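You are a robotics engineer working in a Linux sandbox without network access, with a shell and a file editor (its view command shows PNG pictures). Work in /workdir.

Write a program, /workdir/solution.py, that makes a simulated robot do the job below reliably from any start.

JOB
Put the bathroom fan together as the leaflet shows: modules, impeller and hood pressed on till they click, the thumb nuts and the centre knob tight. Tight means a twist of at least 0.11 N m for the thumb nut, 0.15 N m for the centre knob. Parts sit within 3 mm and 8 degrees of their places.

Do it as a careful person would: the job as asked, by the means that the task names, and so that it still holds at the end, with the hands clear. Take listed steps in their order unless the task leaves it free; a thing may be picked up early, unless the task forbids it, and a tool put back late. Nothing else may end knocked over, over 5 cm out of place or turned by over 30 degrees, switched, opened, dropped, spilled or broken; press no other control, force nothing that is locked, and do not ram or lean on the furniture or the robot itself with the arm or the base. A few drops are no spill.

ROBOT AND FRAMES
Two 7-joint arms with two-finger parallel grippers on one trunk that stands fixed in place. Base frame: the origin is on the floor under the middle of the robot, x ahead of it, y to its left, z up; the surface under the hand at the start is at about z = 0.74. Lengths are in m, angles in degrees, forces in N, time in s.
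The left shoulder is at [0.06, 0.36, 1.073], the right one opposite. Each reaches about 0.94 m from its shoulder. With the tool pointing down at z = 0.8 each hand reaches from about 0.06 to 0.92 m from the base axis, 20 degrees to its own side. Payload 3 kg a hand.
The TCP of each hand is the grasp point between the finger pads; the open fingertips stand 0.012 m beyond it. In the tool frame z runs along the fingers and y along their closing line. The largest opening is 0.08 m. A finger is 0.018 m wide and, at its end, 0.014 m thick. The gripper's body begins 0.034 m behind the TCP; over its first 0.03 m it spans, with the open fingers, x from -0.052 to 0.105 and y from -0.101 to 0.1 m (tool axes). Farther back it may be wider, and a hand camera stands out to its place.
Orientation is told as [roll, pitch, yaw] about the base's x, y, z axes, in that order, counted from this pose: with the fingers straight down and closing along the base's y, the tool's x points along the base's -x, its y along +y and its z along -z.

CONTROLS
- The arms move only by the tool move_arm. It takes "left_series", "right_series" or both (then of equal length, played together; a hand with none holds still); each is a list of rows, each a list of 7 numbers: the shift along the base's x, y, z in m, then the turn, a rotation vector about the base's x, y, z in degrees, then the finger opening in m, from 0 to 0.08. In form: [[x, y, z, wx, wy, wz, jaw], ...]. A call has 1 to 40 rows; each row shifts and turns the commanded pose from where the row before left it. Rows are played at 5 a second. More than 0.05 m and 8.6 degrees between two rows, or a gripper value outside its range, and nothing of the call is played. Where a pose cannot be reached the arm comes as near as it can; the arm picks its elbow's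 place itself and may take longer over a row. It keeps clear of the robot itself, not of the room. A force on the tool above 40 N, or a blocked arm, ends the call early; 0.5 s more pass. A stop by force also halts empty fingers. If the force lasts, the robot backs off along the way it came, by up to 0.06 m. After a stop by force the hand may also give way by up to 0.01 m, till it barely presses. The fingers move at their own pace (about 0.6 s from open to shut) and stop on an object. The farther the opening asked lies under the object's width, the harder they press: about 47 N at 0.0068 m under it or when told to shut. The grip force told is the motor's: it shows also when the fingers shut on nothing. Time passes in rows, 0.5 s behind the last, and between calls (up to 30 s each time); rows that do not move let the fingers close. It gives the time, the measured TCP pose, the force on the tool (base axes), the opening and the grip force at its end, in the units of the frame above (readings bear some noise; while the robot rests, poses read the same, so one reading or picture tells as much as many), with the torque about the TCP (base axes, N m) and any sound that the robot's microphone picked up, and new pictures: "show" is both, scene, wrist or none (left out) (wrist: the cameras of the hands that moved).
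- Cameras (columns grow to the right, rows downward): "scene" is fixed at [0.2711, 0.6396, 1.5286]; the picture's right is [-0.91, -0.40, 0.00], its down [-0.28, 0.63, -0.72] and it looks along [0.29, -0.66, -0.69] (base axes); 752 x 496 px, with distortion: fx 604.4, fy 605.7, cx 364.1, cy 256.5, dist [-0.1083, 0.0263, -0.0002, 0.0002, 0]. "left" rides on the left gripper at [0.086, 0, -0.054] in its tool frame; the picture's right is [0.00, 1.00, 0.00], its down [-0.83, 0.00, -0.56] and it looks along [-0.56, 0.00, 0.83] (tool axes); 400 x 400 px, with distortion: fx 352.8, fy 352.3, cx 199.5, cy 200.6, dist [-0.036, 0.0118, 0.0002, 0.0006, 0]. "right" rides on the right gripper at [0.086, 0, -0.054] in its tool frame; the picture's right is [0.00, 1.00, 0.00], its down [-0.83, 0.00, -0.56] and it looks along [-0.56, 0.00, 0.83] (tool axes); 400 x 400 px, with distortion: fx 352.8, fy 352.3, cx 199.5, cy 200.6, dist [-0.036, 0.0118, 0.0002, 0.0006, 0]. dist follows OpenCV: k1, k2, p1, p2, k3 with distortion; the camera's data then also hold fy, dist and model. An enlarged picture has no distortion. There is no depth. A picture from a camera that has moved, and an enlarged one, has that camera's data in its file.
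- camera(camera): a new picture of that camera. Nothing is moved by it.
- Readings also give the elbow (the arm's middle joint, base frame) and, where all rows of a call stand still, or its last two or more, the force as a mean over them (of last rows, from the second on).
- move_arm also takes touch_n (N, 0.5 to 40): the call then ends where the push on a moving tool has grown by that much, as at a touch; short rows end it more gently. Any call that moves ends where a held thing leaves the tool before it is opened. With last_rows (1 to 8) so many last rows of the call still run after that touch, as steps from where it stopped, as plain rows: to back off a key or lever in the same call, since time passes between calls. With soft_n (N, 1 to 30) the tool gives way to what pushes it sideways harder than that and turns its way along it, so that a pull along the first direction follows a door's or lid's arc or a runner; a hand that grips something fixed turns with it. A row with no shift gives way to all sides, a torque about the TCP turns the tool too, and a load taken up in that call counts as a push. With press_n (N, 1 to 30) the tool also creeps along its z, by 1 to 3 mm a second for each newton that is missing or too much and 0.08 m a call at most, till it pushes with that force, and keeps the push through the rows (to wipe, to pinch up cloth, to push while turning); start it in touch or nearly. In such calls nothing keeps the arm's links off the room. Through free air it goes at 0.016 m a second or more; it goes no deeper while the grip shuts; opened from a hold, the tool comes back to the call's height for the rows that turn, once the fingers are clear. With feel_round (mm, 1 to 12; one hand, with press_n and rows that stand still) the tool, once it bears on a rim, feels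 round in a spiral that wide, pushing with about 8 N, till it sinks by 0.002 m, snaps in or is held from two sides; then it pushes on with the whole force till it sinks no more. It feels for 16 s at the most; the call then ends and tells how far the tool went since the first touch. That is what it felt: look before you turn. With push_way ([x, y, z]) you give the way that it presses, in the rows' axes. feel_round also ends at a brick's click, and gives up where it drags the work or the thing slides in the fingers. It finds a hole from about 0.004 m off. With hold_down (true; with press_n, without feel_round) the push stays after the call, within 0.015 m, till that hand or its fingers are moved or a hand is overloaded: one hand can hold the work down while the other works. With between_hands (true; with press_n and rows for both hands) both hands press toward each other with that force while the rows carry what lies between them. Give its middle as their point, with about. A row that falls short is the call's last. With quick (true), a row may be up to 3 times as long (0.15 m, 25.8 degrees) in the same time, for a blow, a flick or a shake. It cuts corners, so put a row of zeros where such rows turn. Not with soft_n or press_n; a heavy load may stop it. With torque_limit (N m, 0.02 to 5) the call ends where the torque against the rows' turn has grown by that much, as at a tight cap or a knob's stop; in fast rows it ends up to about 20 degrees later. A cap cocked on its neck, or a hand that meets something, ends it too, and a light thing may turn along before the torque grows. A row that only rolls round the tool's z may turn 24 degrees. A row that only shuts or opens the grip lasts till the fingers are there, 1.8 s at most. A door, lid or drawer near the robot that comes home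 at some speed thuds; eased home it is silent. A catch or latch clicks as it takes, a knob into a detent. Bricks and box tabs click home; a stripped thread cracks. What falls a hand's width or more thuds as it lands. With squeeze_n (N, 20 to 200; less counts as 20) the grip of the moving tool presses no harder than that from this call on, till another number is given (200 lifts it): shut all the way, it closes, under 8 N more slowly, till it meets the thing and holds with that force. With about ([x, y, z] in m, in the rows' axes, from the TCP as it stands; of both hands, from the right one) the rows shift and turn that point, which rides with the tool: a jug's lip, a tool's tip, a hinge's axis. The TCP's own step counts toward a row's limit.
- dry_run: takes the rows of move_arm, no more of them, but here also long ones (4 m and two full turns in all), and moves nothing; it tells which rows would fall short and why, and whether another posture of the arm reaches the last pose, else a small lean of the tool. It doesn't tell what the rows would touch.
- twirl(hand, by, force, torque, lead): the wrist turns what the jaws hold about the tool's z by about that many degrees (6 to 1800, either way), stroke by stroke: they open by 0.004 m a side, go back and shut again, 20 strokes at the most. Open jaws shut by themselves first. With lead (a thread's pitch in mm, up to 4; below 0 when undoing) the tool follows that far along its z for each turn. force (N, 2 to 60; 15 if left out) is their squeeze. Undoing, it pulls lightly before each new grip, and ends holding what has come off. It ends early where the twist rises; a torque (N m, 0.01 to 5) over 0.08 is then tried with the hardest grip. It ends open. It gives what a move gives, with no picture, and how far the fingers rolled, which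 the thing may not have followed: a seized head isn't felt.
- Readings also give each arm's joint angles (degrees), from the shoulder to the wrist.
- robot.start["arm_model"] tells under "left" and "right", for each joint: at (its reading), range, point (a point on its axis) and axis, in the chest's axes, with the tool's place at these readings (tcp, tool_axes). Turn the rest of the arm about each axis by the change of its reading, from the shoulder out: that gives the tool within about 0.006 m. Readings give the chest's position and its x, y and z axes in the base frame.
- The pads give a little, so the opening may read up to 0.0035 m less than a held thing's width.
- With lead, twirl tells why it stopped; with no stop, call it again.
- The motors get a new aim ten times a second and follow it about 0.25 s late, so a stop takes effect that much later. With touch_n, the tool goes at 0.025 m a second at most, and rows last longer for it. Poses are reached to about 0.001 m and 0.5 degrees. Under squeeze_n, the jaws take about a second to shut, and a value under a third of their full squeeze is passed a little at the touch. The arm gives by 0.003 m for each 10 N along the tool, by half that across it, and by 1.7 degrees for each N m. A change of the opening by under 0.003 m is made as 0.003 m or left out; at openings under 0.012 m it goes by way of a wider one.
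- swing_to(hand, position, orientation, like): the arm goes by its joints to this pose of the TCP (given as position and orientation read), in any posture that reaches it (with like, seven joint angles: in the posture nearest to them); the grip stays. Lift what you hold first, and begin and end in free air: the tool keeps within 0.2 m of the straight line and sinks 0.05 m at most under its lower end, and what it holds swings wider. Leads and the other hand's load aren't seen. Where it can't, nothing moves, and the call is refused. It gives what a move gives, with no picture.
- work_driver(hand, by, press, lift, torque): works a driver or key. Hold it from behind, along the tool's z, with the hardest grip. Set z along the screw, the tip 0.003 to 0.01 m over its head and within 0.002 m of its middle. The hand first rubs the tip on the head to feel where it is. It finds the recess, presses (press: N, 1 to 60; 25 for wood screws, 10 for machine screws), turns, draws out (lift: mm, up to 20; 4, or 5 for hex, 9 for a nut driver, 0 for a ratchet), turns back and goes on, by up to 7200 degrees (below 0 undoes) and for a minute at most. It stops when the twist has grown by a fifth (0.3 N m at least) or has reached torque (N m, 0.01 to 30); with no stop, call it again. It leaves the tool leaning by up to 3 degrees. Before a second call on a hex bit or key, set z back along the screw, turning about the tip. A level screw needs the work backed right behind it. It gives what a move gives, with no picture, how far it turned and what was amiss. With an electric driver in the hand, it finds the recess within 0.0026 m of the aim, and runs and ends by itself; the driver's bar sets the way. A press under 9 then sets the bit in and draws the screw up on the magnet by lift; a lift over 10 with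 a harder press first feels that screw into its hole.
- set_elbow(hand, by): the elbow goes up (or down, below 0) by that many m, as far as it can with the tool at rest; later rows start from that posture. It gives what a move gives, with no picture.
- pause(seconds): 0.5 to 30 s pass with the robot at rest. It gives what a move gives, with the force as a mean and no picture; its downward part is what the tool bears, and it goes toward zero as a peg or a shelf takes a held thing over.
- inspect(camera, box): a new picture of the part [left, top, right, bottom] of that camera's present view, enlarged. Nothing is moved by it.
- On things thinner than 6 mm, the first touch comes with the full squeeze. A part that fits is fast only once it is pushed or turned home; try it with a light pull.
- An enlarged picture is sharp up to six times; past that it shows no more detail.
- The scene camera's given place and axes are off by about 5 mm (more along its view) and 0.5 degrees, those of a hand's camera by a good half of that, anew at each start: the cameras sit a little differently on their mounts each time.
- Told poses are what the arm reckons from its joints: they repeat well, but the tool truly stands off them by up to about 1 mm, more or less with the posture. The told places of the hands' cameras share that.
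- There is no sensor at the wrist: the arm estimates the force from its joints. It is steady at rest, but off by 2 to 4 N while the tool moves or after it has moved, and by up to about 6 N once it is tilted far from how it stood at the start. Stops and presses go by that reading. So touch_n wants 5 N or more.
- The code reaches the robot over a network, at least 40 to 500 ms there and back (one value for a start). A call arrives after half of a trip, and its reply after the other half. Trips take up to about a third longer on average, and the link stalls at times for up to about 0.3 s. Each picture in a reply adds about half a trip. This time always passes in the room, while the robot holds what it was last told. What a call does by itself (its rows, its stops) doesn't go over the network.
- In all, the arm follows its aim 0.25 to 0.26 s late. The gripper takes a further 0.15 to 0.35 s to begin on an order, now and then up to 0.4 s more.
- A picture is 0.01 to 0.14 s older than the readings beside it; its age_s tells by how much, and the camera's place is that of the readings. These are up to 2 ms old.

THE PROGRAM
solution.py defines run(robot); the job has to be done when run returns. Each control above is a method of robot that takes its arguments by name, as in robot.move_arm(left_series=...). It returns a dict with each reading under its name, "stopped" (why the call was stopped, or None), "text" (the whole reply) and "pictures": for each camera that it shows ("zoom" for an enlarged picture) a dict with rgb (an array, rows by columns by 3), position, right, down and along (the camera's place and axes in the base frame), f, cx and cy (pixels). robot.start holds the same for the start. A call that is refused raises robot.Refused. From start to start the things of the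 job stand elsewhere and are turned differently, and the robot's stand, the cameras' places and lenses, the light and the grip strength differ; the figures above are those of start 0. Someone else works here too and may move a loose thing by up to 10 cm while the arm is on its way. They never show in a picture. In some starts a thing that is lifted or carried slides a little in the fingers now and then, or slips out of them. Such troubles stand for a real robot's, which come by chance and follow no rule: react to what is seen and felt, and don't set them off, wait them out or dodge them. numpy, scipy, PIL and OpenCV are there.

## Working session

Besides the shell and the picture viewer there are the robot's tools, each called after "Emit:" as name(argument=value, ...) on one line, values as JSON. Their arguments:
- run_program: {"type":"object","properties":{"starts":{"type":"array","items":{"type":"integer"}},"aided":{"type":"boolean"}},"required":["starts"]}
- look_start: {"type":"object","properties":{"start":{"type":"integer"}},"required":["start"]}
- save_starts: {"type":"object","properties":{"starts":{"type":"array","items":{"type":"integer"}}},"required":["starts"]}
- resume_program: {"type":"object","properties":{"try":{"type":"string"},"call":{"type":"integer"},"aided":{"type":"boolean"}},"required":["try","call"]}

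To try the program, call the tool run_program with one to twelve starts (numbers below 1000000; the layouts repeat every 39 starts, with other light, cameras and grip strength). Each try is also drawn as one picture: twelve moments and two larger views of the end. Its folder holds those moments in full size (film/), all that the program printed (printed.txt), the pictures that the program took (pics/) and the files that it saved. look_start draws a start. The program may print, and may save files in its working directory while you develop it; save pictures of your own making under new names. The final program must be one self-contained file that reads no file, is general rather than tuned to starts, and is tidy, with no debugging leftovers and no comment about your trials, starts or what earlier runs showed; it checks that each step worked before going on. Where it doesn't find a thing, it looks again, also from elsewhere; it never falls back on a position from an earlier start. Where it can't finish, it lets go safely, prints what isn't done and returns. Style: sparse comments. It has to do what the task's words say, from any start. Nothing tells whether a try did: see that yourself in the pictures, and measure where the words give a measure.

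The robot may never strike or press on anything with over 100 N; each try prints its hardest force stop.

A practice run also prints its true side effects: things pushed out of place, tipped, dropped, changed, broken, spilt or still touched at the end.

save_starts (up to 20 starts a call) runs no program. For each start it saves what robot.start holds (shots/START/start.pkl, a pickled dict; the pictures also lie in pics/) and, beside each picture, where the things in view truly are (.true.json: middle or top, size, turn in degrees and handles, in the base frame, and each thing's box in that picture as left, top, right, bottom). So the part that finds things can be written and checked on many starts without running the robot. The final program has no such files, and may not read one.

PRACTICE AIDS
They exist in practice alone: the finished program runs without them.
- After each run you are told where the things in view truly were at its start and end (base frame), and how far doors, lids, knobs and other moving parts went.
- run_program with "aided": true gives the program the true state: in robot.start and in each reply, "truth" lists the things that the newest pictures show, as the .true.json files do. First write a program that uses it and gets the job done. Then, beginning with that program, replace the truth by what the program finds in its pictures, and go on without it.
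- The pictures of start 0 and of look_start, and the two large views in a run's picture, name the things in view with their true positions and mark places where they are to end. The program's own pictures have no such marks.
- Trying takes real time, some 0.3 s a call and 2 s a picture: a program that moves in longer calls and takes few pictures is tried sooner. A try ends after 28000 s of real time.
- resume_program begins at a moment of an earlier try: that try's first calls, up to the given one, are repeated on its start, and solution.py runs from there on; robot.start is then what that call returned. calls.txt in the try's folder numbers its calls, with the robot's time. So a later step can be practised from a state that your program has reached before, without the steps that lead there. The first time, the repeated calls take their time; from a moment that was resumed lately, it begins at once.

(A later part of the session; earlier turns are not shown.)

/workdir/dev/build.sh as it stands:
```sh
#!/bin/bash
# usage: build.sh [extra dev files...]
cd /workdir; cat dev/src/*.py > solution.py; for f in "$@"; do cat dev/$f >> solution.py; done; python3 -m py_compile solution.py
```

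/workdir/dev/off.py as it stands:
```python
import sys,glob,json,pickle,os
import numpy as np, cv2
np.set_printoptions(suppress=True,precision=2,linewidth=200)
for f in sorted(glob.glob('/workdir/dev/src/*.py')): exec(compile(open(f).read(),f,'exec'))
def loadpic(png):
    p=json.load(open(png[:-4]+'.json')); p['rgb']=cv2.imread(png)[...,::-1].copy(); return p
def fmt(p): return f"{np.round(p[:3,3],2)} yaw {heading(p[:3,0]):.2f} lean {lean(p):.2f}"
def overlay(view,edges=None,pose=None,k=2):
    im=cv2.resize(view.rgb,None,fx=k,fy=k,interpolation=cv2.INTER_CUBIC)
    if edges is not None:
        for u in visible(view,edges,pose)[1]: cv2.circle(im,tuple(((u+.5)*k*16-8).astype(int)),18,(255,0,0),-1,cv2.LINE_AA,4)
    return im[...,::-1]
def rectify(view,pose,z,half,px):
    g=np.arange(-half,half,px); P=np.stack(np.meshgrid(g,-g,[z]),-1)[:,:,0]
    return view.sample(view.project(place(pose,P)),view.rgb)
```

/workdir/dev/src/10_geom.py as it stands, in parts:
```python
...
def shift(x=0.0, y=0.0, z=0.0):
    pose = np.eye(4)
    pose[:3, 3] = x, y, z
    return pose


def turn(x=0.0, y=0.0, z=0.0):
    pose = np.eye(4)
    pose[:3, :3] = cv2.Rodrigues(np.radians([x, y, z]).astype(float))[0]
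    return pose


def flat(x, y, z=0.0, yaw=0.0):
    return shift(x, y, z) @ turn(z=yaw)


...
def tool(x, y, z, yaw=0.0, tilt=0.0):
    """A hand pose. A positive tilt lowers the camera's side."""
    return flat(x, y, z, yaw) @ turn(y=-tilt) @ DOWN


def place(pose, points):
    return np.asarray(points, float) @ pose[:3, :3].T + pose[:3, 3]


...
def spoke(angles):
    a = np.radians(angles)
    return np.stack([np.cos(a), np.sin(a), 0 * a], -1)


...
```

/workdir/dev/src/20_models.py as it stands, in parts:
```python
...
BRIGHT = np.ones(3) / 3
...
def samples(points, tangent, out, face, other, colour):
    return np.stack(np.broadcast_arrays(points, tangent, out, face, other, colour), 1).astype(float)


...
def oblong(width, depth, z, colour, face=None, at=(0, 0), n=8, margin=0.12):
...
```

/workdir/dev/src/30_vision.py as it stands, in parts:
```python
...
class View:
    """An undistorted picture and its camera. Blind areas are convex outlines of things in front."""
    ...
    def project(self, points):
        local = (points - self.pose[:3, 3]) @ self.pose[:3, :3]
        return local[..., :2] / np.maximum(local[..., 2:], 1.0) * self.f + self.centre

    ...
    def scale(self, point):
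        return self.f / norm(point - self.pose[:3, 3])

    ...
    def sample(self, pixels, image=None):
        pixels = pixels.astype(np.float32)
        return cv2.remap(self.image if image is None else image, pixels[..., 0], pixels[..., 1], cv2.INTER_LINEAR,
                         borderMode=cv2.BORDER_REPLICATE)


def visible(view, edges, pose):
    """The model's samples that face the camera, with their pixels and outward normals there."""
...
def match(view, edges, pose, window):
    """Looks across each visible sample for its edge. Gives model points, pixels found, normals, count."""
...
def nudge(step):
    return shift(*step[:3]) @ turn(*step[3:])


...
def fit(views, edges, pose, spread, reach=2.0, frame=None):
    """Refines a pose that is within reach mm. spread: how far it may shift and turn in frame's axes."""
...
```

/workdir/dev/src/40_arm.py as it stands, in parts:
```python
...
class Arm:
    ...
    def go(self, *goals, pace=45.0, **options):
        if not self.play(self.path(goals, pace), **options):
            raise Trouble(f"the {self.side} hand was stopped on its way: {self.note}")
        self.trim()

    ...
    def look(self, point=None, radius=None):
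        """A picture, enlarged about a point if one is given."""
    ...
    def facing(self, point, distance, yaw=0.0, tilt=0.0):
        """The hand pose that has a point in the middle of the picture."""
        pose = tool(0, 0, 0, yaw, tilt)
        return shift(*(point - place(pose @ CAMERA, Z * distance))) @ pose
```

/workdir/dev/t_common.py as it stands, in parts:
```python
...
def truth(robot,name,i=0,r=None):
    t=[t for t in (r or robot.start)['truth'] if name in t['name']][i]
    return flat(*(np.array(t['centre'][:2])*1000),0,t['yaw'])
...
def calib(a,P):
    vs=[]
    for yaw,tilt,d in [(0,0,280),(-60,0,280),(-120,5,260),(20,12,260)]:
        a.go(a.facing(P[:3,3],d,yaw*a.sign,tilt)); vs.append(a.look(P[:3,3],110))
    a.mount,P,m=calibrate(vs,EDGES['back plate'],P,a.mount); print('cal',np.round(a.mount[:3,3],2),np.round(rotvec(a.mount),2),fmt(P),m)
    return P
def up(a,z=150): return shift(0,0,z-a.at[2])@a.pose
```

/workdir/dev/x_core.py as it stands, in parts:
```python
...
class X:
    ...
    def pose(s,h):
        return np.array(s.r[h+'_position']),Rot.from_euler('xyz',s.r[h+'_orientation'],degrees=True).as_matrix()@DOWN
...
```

```bash
cd /workdir; cat >> dev/off.py <<'EOF'

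def mkview(d):
    v=View.__new__(View); v.__dict__.update(d); v.rgb=cv2.imdecode(d['rgb'],1); v.blind=cv2.imdecode(d['blind'],0); v.image=cv2.GaussianBlur(v.rgb.astype(np.float32),(0,0),0.8); return v
def survey(s):
    out=pickle.load(open(glob.glob(f'/workdir/runs/*_start{s}/survey.pkl')[-1],'rb'))
    for r in out: r['wide']=mkview(r['wide']); r['zooms']=[(t,mkview(z)) for t,z in r['zooms']]
    return out
TRUTH=pickle.load(open('/workdir/truth.pkl','rb'))
def tname(t): return t['name'].replace('fan ','')
def tpose(t):
    c=np.array(t['centre'])*1000; P=flat(c[0],c[1],0,t['yaw'])
    if 'motor' in t['name']: P=P@shift(y=-14)
    if 'module' in t['name']: P=P@shift(z=11)@turn(x=90)@shift(z=-18)
    return P
EOF
cat > tmp/a.py <<'EOF'
exec(open('/workdir/dev/off.py').read())
rows=[]
for s in (0,2,7,11):
    rows.append(np.hstack([r['wide'].rgb[...,::-1] for r in survey(s)]))
print(rows[0].shape)
cv2.imwrite('/workdir/tmp/m.png',np.vstack(rows))
EOF
python3 tmp/a.py
```

```text
(400, 1600, 3)
```

View /workdir/tmp/m.png

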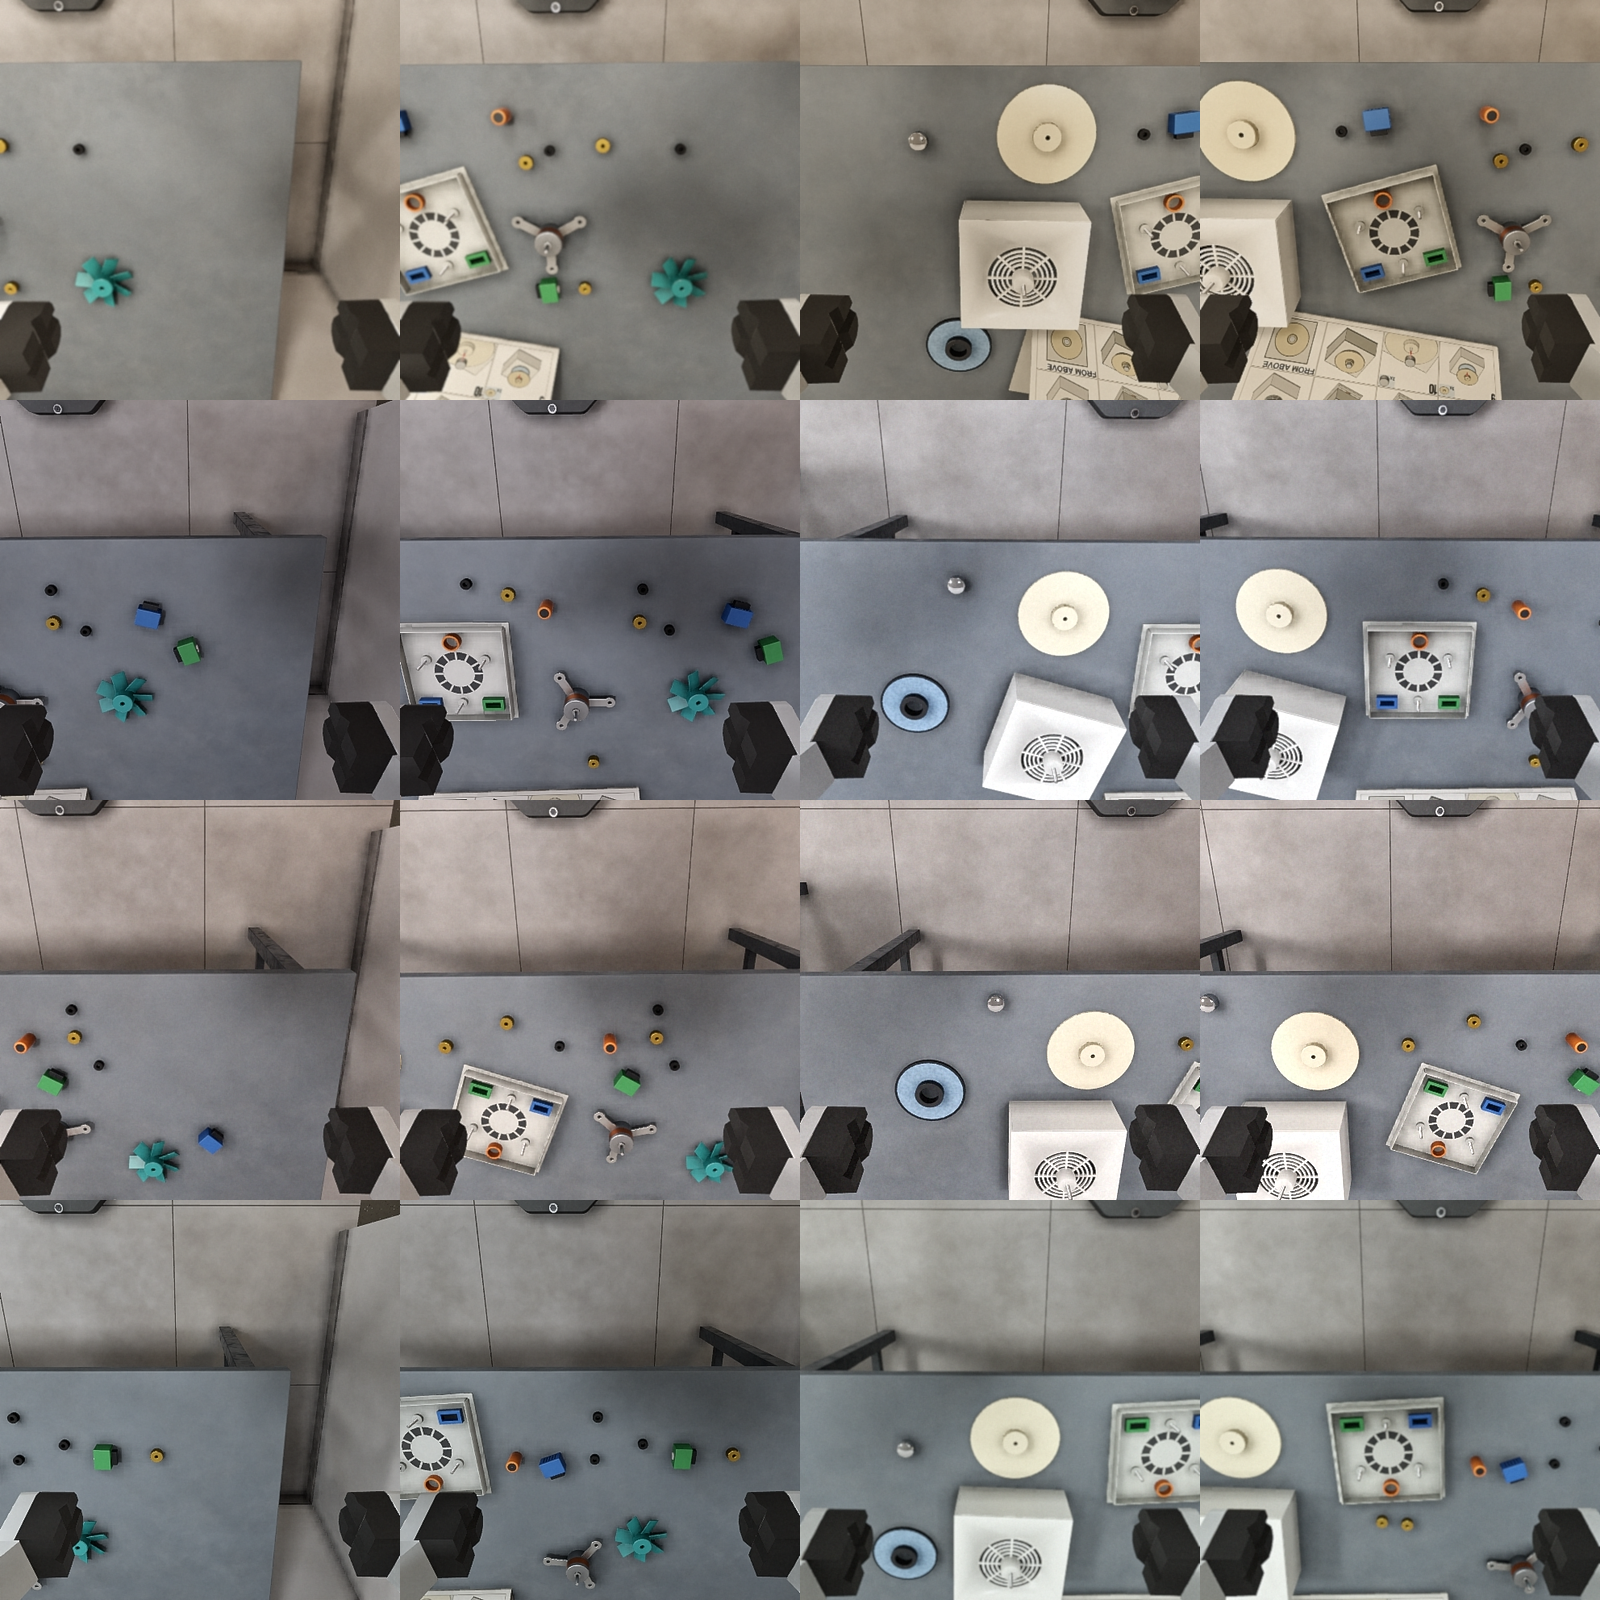

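```bash
cd /workdir; cat > tmp/a.py <<'EOF'
exec(open('/workdir/dev/off.py').read())
ims=[]
for s,names in ((2,('plate','hood','knob','motor')),(0,('plate','hood','timer','impel'))):
    for n in names:
        zs=[(norm(z.pose[:2,3]-tpose(t)[:2,3]),z) for r in survey(s) for t,z in r['zooms'] if n in t['name']]
        ims.append(min(zs,key=lambda q:q[0])[1].rgb[...,::-1])
ims+=[cv2.resize(cv2.imread(f),(400,400),interpolation=cv2.INTER_AREA) for f in ['runs/021_start5/x_011_backplate.png','runs/021_start5/x_025_backplate.png','runs/022_start5/x_012_side.png','runs/022_start5/x_015_held.png']]
cv2.imwrite('/workdir/tmp/m.png',np.vstack([np.hstack(ims[i:i+4]) for i in (0,4,8)]))
print([t for t in TRUTH[28] if 'leaf' in t['name']])
EOF
python3 tmp/a.py
```

```text
[{'name': 'fan leaflet', 'centre': [0.927, -0.059, 0.873], 'size': [0.42, 0.193, 0.265], 'yaw': -101.0, 'tilt': 0, 'foot_top_z': [0.74, 1.005], 'box': [216, 351, 396, 404]}]
```

View /workdir/tmp/m.png

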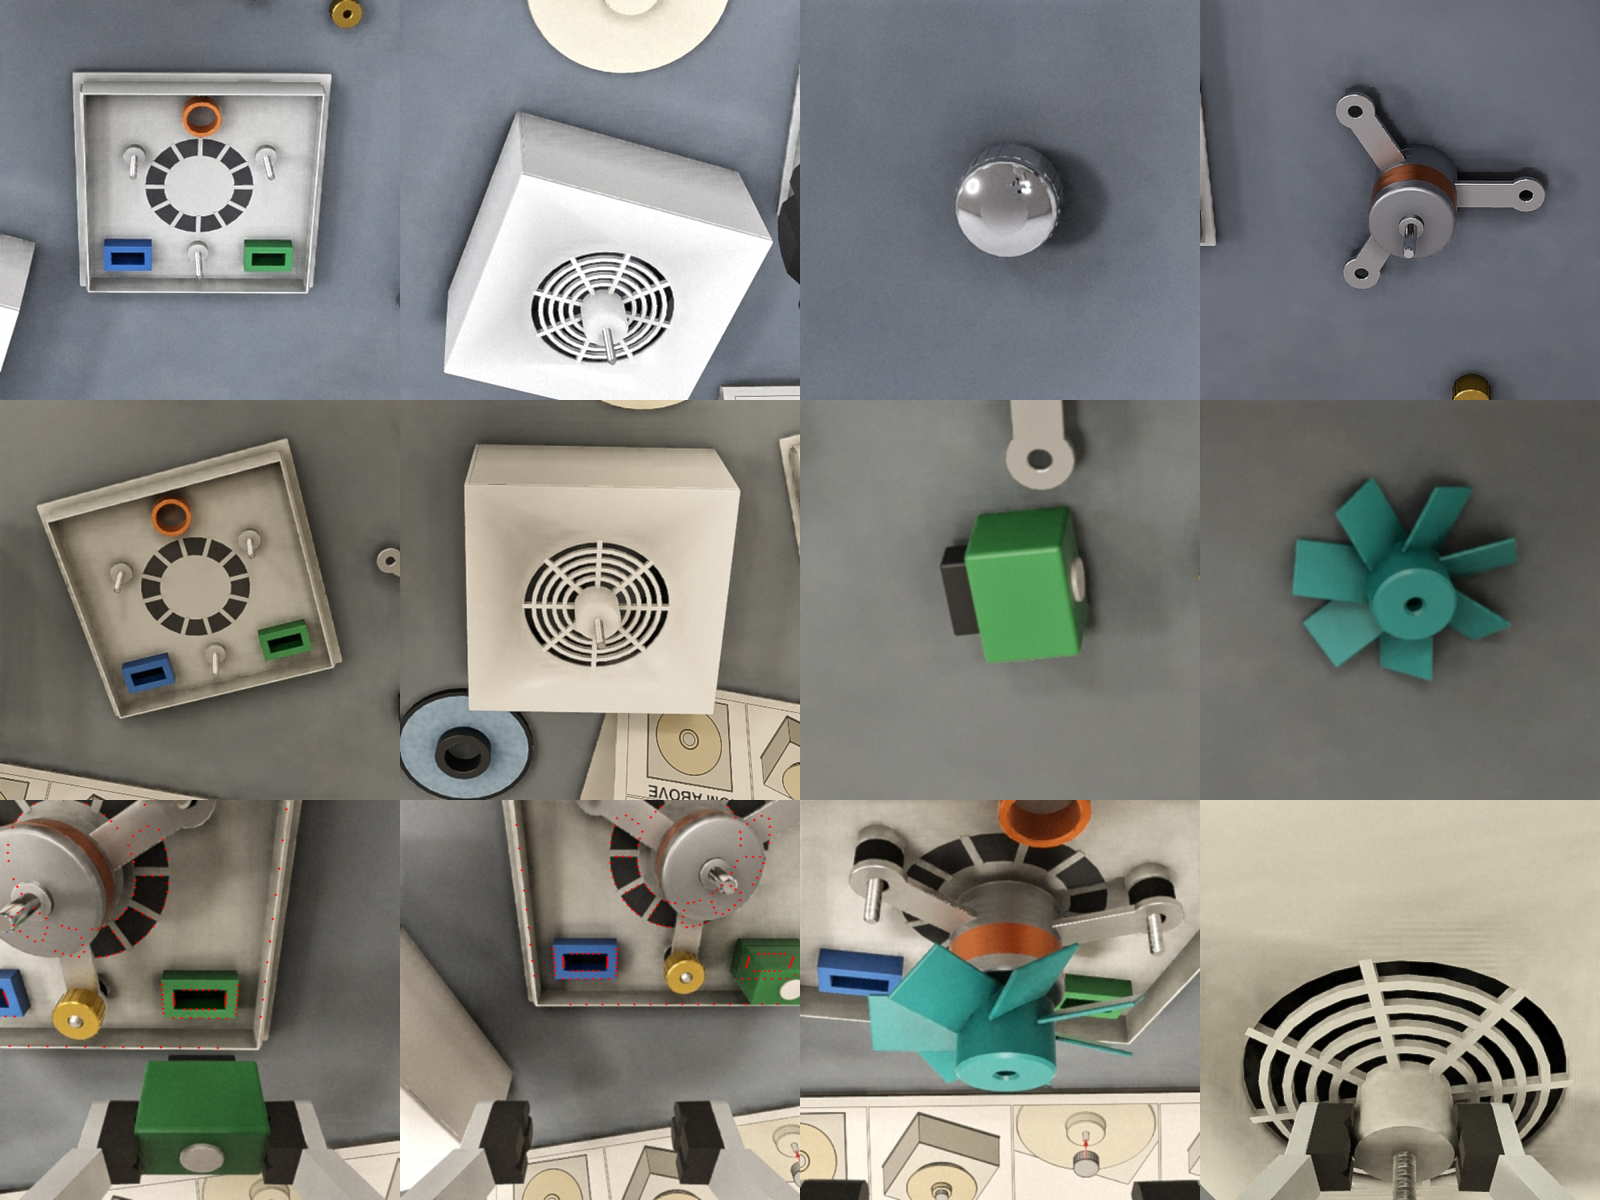

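```bash
cd /workdir; grep -n "inspect" runs/022_start5/calls.txt | tail -9 | cut -c1-120; ls runs/022_start5/pics | grep zoom.png | tail -8; grep -n "hood\|grip r" runs/022_start5/printed.txt | cut -c1-200; ls runs/023_start5/pics | head -2
```

```text
154:154 324.7 s inspect
156:156 328.9 s inspect
158:158 331.6 s inspect
159:159 331.7 s inspect
163:163 338.4 s inspect
165:165 340.0 s inspect
167:167 342.5 s inspect
169:169 343.9 s inspect
179:179 353.4 s inspect
184_zoom.png
186_zoom.png
187_zoom.png
191_zoom.png
193_zoom.png
195_zoom.png
197_zoom.png
208_zoom.png
17:see hood [ 621.92 -288.11   -0.15] yaw -79.33 lean 0.00 1.0 74
18:grip r 338.3 [ 621.1 -288.1   96. ] [-0.2, 0.0, 0.0] F [ 0.6 -0.8  0.9] T [0.2, 0.11, -0.09] gap 29.0 49.6 []
209_zoom.json
209_zoom.png
```

```bash
cd /workdir; cat > tmp/a.py <<'EOF'
exec(open('/workdir/dev/off.py').read())
M=nudge(np.array([-1.45,.16,.09,-.42,-.15,-.17]))
def V(f): return View(loadpic('/workdir/runs/'+f+'_zoom.png'),M)
vs=[V('022_start5/pics/'+n) for n in('186','187','191')]
G=flat(623,-287,0,-80)
def rings(p):
    r0,w,dr,zt,zb,R,zR,sw,zs=p; rows=[]
    A=np.array([a+b for a in range(0,360,45) for b in (12,19,26,33)],float); out=spoke(A)
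    for k in range(4):
        for r,o in((r0+dr*k+w/2,out),(r0+dr*k-w/2,-out)):
            for z,f in((zt,Z),(zb,-Z)): rows.append(samples(out*r+z*Z,np.cross(Z,out),o+f,f,o,BRIGHT))
    rows.append(samples(out*R+zR*Z,np.cross(Z,out),Z-out,Z,-out,BRIGHT))
    for a in range(0,360,45):
        for o in(spoke(a+90),spoke(a-90)):
            for r in (25.5,32.5,39.5,46.7): rows.append(samples([spoke(a)*r+o*sw/2+zs*Z],spoke(a),o+Z,Z,o,BRIGHT))
    return np.vstack(rows)
top=oblong(177.2,177.2,78.6,BRIGHT,Z,n=20)
from scipy.optimize import least_squares
p=np.array([22,2.5,7,79,77,49.3,79,3,80.])
pose=fit(vs[:1],np.vstack([top,rings(p)]),G,(3,3,.01,0,0,2),2).pose; print(fmt(pose))
x=np.r_[p,0,0,0]
for it in range(6):
    E=np.vstack([top,rings(x[:9])]); P=pose@flat(x[9],x[10],0,x[11]); E2=np.concatenate([E,np.arange(len(E))[:,None,None]*np.ones((1,1,3))],1)
    obs=[]
    for v in vs:
        e,_,_=visible(v,E2,P); pts,pix,nm,_=match(v,e,P,max(2,v.scale(P[:3,3]+Z*79)*(1.0 if it<3 else .6)))
        idx=[int(e[np.argmin(norm(e[:,0]-q,axis=1)),6,0]) for q in pts]; obs.append((v,idx,pix,nm))
    def res(x):
        E=np.vstack([top,rings(x[:9])]); P=pose@flat(x[9],x[10],0,x[11])
        return np.concatenate([np.sum((v.project(place(P,E[i,0]))-pix)*nm,1) for v,i,pix,nm in obs])
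    r=least_squares(res,x,loss='cauchy',f_scale=.7); x=r.x; print(x,np.median(abs(r.fun)),len(r.fun))
cv2.imwrite('/workdir/tmp/m.png',np.hstack([overlay(v,E,P,1.6) for v in vs]))
EOF
python3 tmp/a.py
```

```text
[ 621.54 -288.16    0.  ] yaw -79.33 lean 0.00
[22.16  2.69  6.98 78.37 75.68 48.98 76.28  3.17 78.54 -0.3   0.66  0.07] 0.4237704286629384 747
[22.29  2.63  7.01 77.25 74.33 49.5  75.7   3.2  77.28 -0.16  1.51  0.09] 0.35410826785544613 734
[22.4   2.6   7.04 76.09 73.04 49.94 74.91  2.95 76.34 -0.01  2.36  0.07] 0.3605746288389846 738
[22.42  2.62  7.05 75.83 72.81 50.04 74.82  2.91 76.14  0.01  2.53  0.06] 0.33239131816956136 714
[22.42  2.62  7.05 75.77 72.75 50.05 74.76  2.93 76.06  0.02  2.58  0.06] 0.32709058516577616 717
[22.42  2.63  7.05 75.73 72.71 50.07 74.76  2.95 76.    0.02  2.6   0.05] 0.32702430062913057 716
```

View /workdir/tmp/m.png

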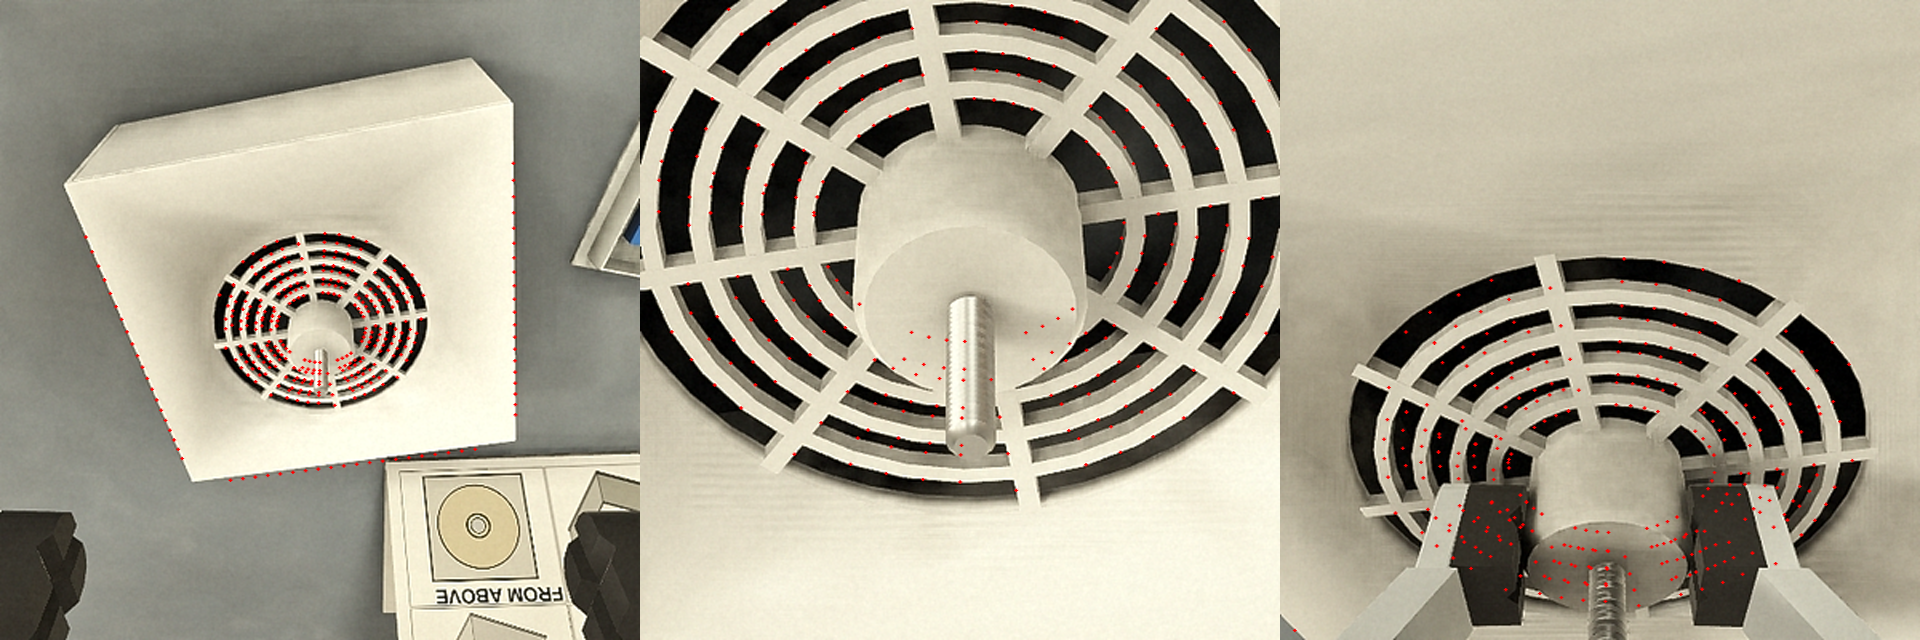

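```bash
cd /workdir; python3 - <<'EOF'
import re
s=open('tmp/a.py').read()
s=s.replace("G=flat(623","vs[2].blind[295:]=1\nG=flat(623")
s=s.replace("x=np.r_[p,0,0,0]","""x0=np.array([22.42,2.63,7.05,75.73,72.71,50.07,74.76,2.95,76.,0.02,2.6,0.05]); d=np.array([-.08,0,-.025,1,1,-.2,1,0,1,-.1,-.68,0])
best=[]
for t in np.arange(0,9,.25):
    x=x0+d*t; E=rings(x[:9]); P=pose@flat(x[9],x[10],0,x[11]); e,pix,nm=visible(vs[2],E,P)
    st=vs[2].sample((pix-nm*1.5)[None])-vs[2].sample((pix+nm*1.5)[None]); best.append((st.mean(),t))
print(np.round(best,1).T); x=x0+d*max(best)[1]""")
open('tmp/a.py','w').write(s)
EOF
python3 tmp/a.py
```

```text
[ 621.54 -288.16    0.  ] yaw -79.33 lean 0.00
[[65.  64.2 62.3 60.2 58.  55.8 53.4 51.  48.1 45.5 42.7 40.3 38.4 36.4 34.8 33.6 32.  30.7 29.2 28.7 28.2 27.4 26.8 26.2 25.  24.7 24.4 23.9 23.4 22.8 22.2 21.3 20.1 19.1 18.3 17.6]
 [ 0.   0.2  0.5  0.8  1.   1.2  1.5  1.8  2.   2.2  2.5  2.8  3.   3.2  3.5  3.8  4.   4.2  4.5  4.8  5.   5.2  5.5  5.8  6.   6.2  6.5  6.8  7.   7.2  7.5  7.8  8.   8.2  8.5  8.8]]
[22.38  2.63  7.04 76.19 73.18 49.9  75.01  2.99 76.41 -0.02  2.28  0.06] 0.3337491286832653 687
[22.38  2.63  7.04 76.16 73.16 49.9  74.99  3.   76.38 -0.02  2.29  0.06] 0.32683037948589383 685
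[22.38  2.63  7.04 76.16 73.16 49.91 75.    3.01 76.37 -0.02  2.29  0.06] 0.3260736367062206 685
[22.37  2.63  7.04 76.3  73.29 49.85 75.1   3.06 76.45 -0.05  2.2   0.06] 0.29483782493032185 661
[22.37  2.62  7.03 76.36 73.35 49.83 75.14  3.06 76.5  -0.05  2.16  0.06] 0.30499696359128964 663
[22.37  2.62  7.03 76.36 73.35 49.83 75.14  3.06 76.5  -0.05  2.16  0.07] 0.3068825844057341 663
```

View /workdir/tmp/m.png

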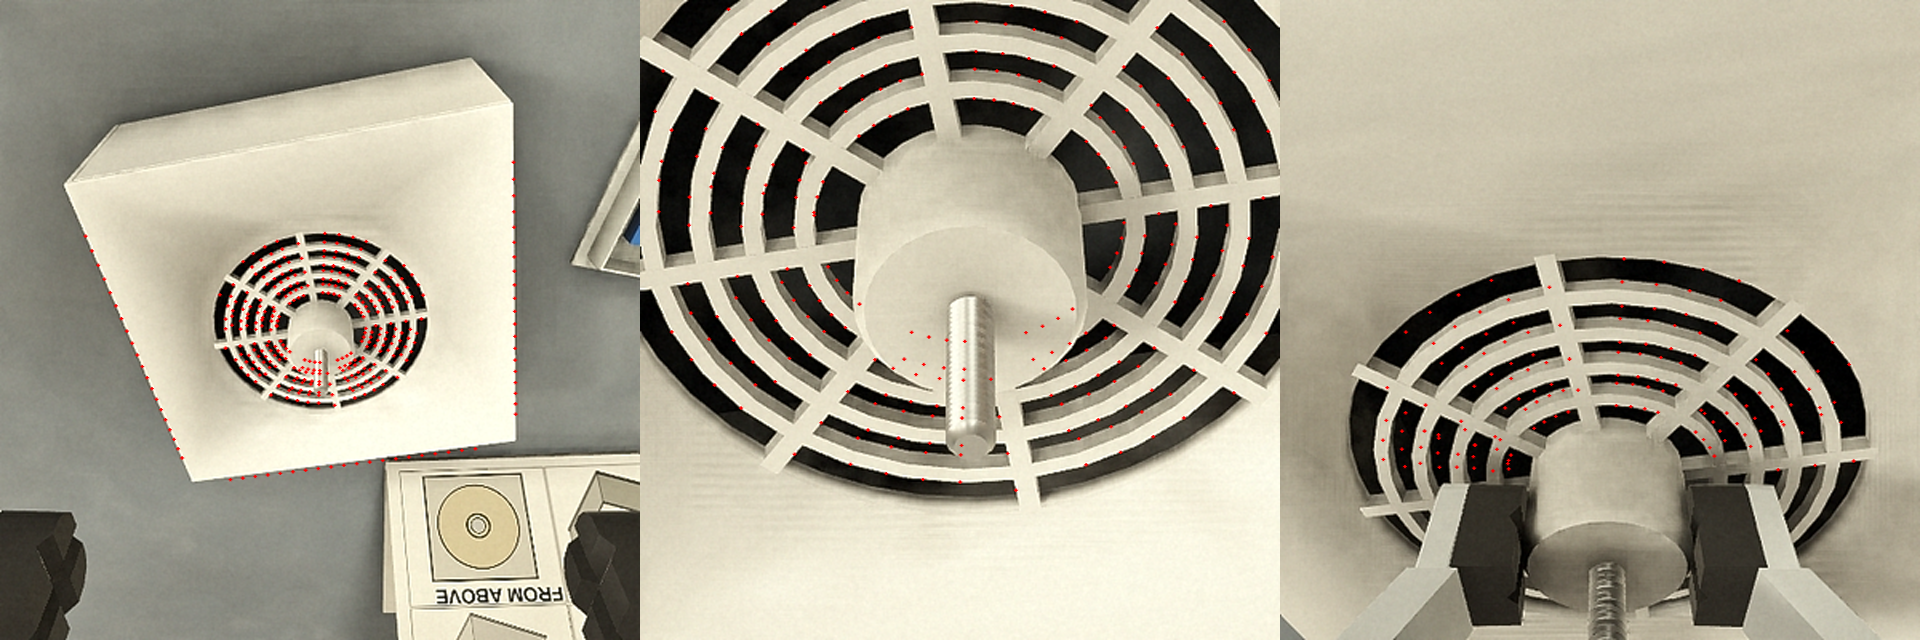

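```bash
cd /workdir; sed -i 's/np.arange(0,9,.25)/np.arange(-12,3,.5)/' tmp/a.py; python3 tmp/a.py; python3 -c "
import json
for n in ('186','187','191'):
    p=json.load(open('runs/022_start5/pics/'+n+'_zoom.json')); print(p)"
```

```text
[ 621.54 -288.16    0.  ] yaw -79.33 lean 0.00
[[  9.8  10.4  10.7  11.1  11.8  12.6  13.1  14.4  15.8  17.5  19.7  21.7  24.5  27.7  31.4  35.6  40.1  44.9  50.2  56.2  60.4  63.6  65.7  65.9  65.   62.3  58.   53.4  48.1  42.7]
 [-12.  -11.5 -11.  -10.5 -10.   -9.5  -9.   -8.5  -8.   -7.5  -7.   -6.5  -6.   -5.5  -5.   -4.5  -4.   -3.5  -3.   -2.5  -2.   -1.5  -1.   -0.5   0.    0.5   1.    1.5   2.    2.5]]
[22.48  2.64  7.07 75.1  72.09 50.32 74.35  3.03 75.27  0.11  3.04  0.05] 0.33333682950280424 669
[22.5   2.64  7.07 74.91 71.9  50.37 74.2   3.06 75.06  0.13  3.17  0.05] 0.339655927552867 666
[22.5   2.64  7.07 74.88 71.87 50.39 74.2   3.06 75.03  0.13  3.19  0.05] 0.33471114359516657 666
[22.51  2.64  7.07 74.85 71.83 50.4  74.19  3.07 74.98  0.13  3.22  0.05] 0.31439143391417873 651
[22.5   2.64  7.07 74.91 71.89 50.36 74.21  3.07 75.05  0.12  3.17  0.05] 0.3147306438662161 652
[22.5   2.64  7.07 74.92 71.91 50.36 74.23  3.07 75.06  0.12  3.16  0.05] 0.317785963532496 651
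{'position': [0.4541, -0.2882, 1.0578], 'right': [-0.0036, 1.0, 0.0011], 'down': [0.8277, 0.0024, 0.5612], 'along': [0.5612, 0.0029, -0.8277], 'f': 393.5, 'cx': 197.9, 'cy': 203.0, 'age_s': 0.02}
{'position': [0.454, -0.288, 1.0577], 'right': [-0.0029, 1.0, -0.0], 'down': [0.8276, 0.0024, 0.5613], 'along': [0.5613, 0.0016, -0.8276], 'f': 1367.8, 'cx': 196.0, 'cy': 132.2, 'age_s': 0.043}
{'position': [0.5342, -0.2882, 0.8887], 'right': [-0.0011, 1.0, -0.0043], 'down': [0.8264, 0.0033, 0.5632], 'along': [0.5632, -0.003, -0.8263], 'f': 345.4, 'cx': 199.7, 'cy': 200.6, 'age_s': 0.021}
```

View /workdir/tmp/m.png

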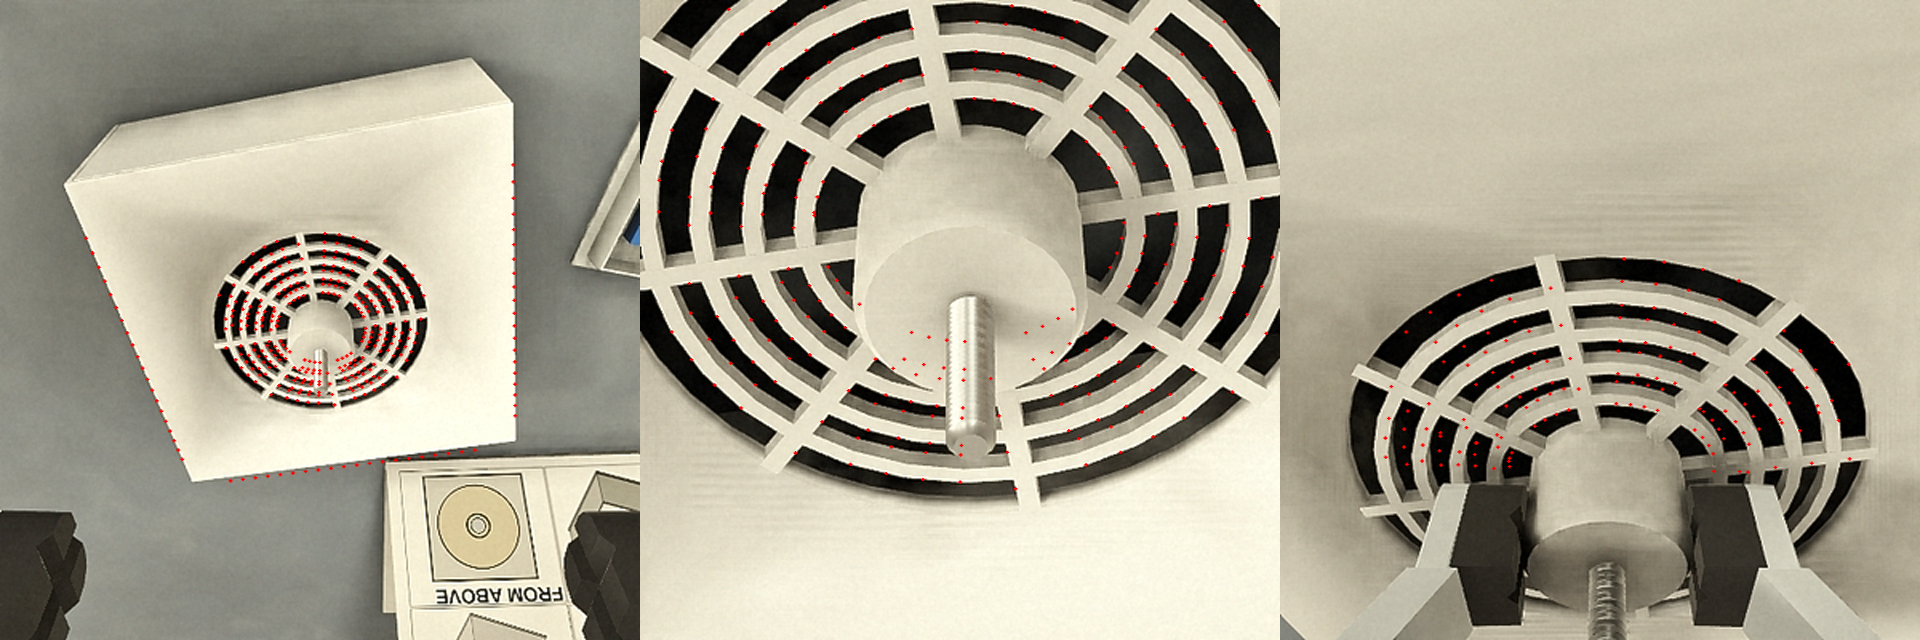

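```bash
cd /workdir; cat > dev/s2.py <<'EOF'
def run(robot):
    L=Arm(robot,'left'); R=Arm(robot,'right'); L.go(tool(450,420,400))
    P=flat(560,-50,0,-90); R.go(up(R,300)); P=calib(R,P); out=[]
    def keep(tag,v): v.image=None; out.append((tag,dict(vars(v))))
    G=np.array([623,-287,75.])
    for yaw,tilt,d in [(0,0,300),(0,-34,300),(90,0,280),(180,0,280),(180,10,170),(90,10,170),(0,10,170),(-60,0,280)]:
        R.go(up(R,280),shift(0,0,280-R.facing(G,d,yaw,tilt)[2,3])@R.facing(G,d,yaw,tilt),R.facing(G,d,yaw,tilt)); keep('hood',R.look(G,150)); keep('grille',R.look(G+Z*15,55))
    G=np.array([476,-457,9.])
    for yaw,tilt,d in [(0,0,220),(0,-34,220),(90,10,220),(180,10,220)]:
        R.go(up(R,250),shift(0,0,250-R.facing(G,d,yaw,tilt)[2,3])@R.facing(G,d,yaw,tilt),R.facing(G,d,yaw,tilt)); keep('knob',R.look(G,20))
    G=np.array([780,-50,100.])
    R.go(up(R,400))
    for yaw,tilt,d in [(0,-10,560),(50,0,520),(20,15,520)]:
        R.go(R.facing(G,d,yaw,tilt)); keep('leaflet',R.look())
    for t,d in out: d['rgb']=cv2.imencode('.png',d['rgb'])[1]; d['blind']=cv2.imencode('.png',d['blind'])[1]
    pickle.dump(out,open('views.pkl','wb'))
EOF
dev/build.sh t_common.py s2.py
```

```text
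(no output)
```

Emit:
run_program(starts=[5], aided=true)

```text
start 5: the program crashed; ended at 63 s after 44 calls; force stops 0; side effects: none; picture: runs/025_start5/film.png
truly, at the start (base frame, m): fan back plate middle [0.56, -0.05, 0.758], turned -90.0 degrees; rubber bush middle [0.381, -0.112, 0.745], turned -74.0 degrees; rubber bush middle [0.521, 0.088, 0.745], turned 162.0 degrees; rubber bush middle [0.426, 0.202, 0.745], turned -124.0 degrees; fan motor middle [0.571, 0.175, 0.769], turned 0.0 degrees; capacitor middle [0.378, 0.342, 0.757], turned -104.0 degrees; filter mat middle [0.587, -0.564, 0.748], turned 75.0 degrees; front disc middle [0.421, -0.252, 0.748], turned -172.0 degrees; thumb nut middle [0.365, -0.013, 0.746], turned 43.0 degrees; thumb nut middle [0.475, 0.216, 0.746], turned -112.0 degrees; thumb nut middle [0.634, 0.37, 0.746], turned -122.0 degrees; impeller middle [0.548, 0.361, 0.753], turned -91.0 degrees; timer module middle [0.437, 0.137, 0.751], turned 107.0 degrees; humidity module middle [0.646, 0.27, 0.751], turned 11.0 degrees; fan hood middle [0.623, -0.287, 0.801], turned -80.0 degrees; centre knob middle [0.476, -0.457, 0.749], turned 53.0 degrees
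truly, at the end (base frame, m): fan back plate middle [0.56, -0.05, 0.758], turned -90.0 degrees; rubber bush middle [0.381, -0.112, 0.745], turned -74.0 degrees; rubber bush middle [0.521, 0.088, 0.745], turned 162.0 degrees; rubber bush middle [0.426, 0.202, 0.745], turned -124.0 degrees; fan motor middle [0.571, 0.175, 0.769], turned 0.0 degrees; capacitor middle [0.378, 0.342, 0.757], turned -104.0 degrees; filter mat middle [0.587, -0.564, 0.748], turned 75.0 degrees; front disc middle [0.421, -0.252, 0.748], turned -172.0 degrees; thumb nut middle [0.365, -0.013, 0.746], turned 43.0 degrees; thumb nut middle [0.475, 0.216, 0.746], turned -112.0 degrees; thumb nut middle [0.634, 0.37, 0.746], turned -122.0 degrees; impeller middle [0.548, 0.361, 0.753], turned -91.0 degrees; timer module middle [0.437, 0.137, 0.751], turned 107.0 degrees; humidity module middle [0.646, 0.27, 0.751], turned 11.0 degrees; fan hood middle [0.623, -0.287, 0.801], turned -80.0 degrees; centre knob middle [0.476, -0.457, 0.749], turned 53.0 degrees
cal [-1.19  0.13  0.11] [-0.42 -0.17 -0.1 ] [559.11 -50.48   0.  ] yaw -89.84 lean 0.00 0.11388029128418725
Traceback (most recent call last):
  File "solution.py", line 510, in run
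    R.go(R.facing(G,d,yaw,tilt)); keep('leaflet',R.look())
    ~~~~^^^^^^^^^^^^^^^^^^^^^^^^
  File "solution.py", line 440, in go
    raise Trouble(f"the {self.side} hand was stopped on its way: {self.note}")
<run_path>.Trouble: the right hand was stopped on its way: right hand out of reach, approached as far as the arm can: row 23 (row 23: the arm is stretched; short by 0.013 m and 5.0 degrees)
```

```bash
cd /workdir; cat > tmp/a.py <<'EOF'
exec(open('/workdir/dev/off.py').read())
M=nudge(np.array([-1.19,.13,.11,-.42,-.17,-.1]))
fs=sorted(glob.glob('/workdir/runs/025_start5/pics/*_zoom.png'))[4:]
vs=[View(loadpic(f),M) for f in fs]; print(len(vs))
def rings(p):
    r0,w,dr,zt,zb,R,zR,sw,zs=p[:9]; rows=[]
    A=np.array([a+b for a in range(0,360,45) for b in (12,19,26,33)],float); out=spoke(A)
    for k in range(4):
        for r,o in((r0+dr*k+w/2,out),(r0+dr*k-w/2,-out)):
            for z,f in((zt,Z),(zb,-Z)): rows.append(samples(out*r+z*Z,np.cross(Z,out),o+f,f,o,BRIGHT))
    rows.append(samples(out*R+zR*Z,np.cross(Z,out),Z-out,Z,-out,BRIGHT))
    for a in range(0,360,45):
        for o in(spoke(a+90),spoke(a-90)):
            for r in (25.5,32.5,39.5,46.7): rows.append(samples([spoke(a)*r+o*sw/2+zs*Z],spoke(a),o+Z,Z,o,BRIGHT))
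    rows.append(oblong(p[9],p[9],p[10],BRIGHT,Z,n=20)); rows.append(oblong(p[11],p[11],p[12],BRIGHT,-Z,n=20))
    return np.vstack(rows)
from scipy.optimize import least_squares
hv=vs[:16]; pose=flat(622.5,-287.5,0,-79.5)
x=np.array([22.5,2.64,7.07,76,73,50.2,75,3.07,76,178,75,178,0,0,0,0])
for it in range(7):
    E=rings(x); P=pose@flat(x[13],x[14],0,x[15]); E2=np.concatenate([E,np.arange(len(E))[:,None,None]*np.ones((1,1,3))],1)
    obs=[]
    for v in hv:
        e,_,_=visible(v,E2,P); pts,pix,nm,_=match(v,e,P,max(2,v.scale(P[:3,3]+Z*79)*(2.0 if it<3 else .8)))
        idx=[int(e[np.argmin(norm(e[:,0]-q,axis=1)),6,0]) for q in pts]; obs.append((v,idx,pix,nm))
    def res(x):
        E=rings(x); P=pose@flat(x[13],x[14],0,x[15])
        return np.concatenate([np.sum((v.project(place(P,E[i,0]))-pix)*nm,1)/v.scale(P[:3,3]+Z*79) for v,i,pix,nm in obs])
    r=least_squares(res,x,loss='cauchy',f_scale=.3); x=r.x; print(x,np.median(abs(r.fun)),len(r.fun))
print(fmt(P))
ims=[overlay(hv[i],E,P,1) for i in (0,4,6,9,11,13)]+[v.rgb[...,::-1] for v in vs[16:22]]
cv2.imwrite('/workdir/tmp/m.png',np.vstack([np.hstack(ims[i:i+4]) for i in (0,4,8)]))
EOF
python3 tmp/a.py
```

```text
20
[ 22.15   2.71   6.99  78.05  75.33  49.5   77.32   3.41  78.05 177.75  77.62 181.19   8.74   0.34  -0.34   0.09] 0.19671821857629207 4821
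[ 22.23   2.78   6.96  78.05  75.78  49.61  77.84   3.34  78.07 177.65  77.74 181.43   9.32   0.35  -0.38   0.09] 0.21581583218457612 5259
[ 22.23   2.79   6.96  78.04  75.82  49.6   77.8    3.34  78.07 177.63  77.75 181.51   9.52   0.35  -0.38   0.09] 0.21985974525987576 5281
[ 22.21   2.71   6.97  78.11  75.51  49.6   77.8    3.36  78.05 177.68  77.73 181.76  10.09   0.35  -0.4    0.1 ] 0.1907157284778373 4980
[ 22.2    2.7    6.97  78.12  75.46  49.6   77.79   3.37  78.05 177.68  77.72 181.8   10.16   0.34  -0.4    0.1 ] 0.1912465862108294 4980
[ 22.2    2.69   6.97  78.12  75.44  49.6   77.8    3.37  78.05 177.68  77.73 181.74  10.05   0.34  -0.4    0.1 ] 0.19234966472912837 4982
[ 22.2    2.69   6.97  78.12  75.44  49.6   77.8    3.37  78.05 177.68  77.73 181.82  10.21   0.34  -0.4    0.1 ] 0.1905837548524859 4982
[ 622.17 -287.91    0.  ] yaw -79.40 lean 0.00Traceback (most recent call last):
  File "/workdir/tmp/a.py", line 32, in <module>
    cv2.imwrite('/workdir/tmp/m.png',np.vstack([np.hstack(ims[i:i+4]) for i in (0,4,8)]))
                                     ~~~~~~~~~^^^^^^^^^^^^^^^^^^^^^^^^^^^^^^^^^^^^^^^^^^
    return _nx.concatenate(arrs, 0, dtype=dtype, casting=casting)
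           ~~~~~~~~~~~~~~~^^^^^^^^^^^^^^^^^^^^^^^^^^^^^^^^^^^^^^^
ValueError: all the input array dimensions except for the concatenation axis must match exactly, but along dimension 1, the array at index 0 has size 1600 and the array at index 2 has size 800
```

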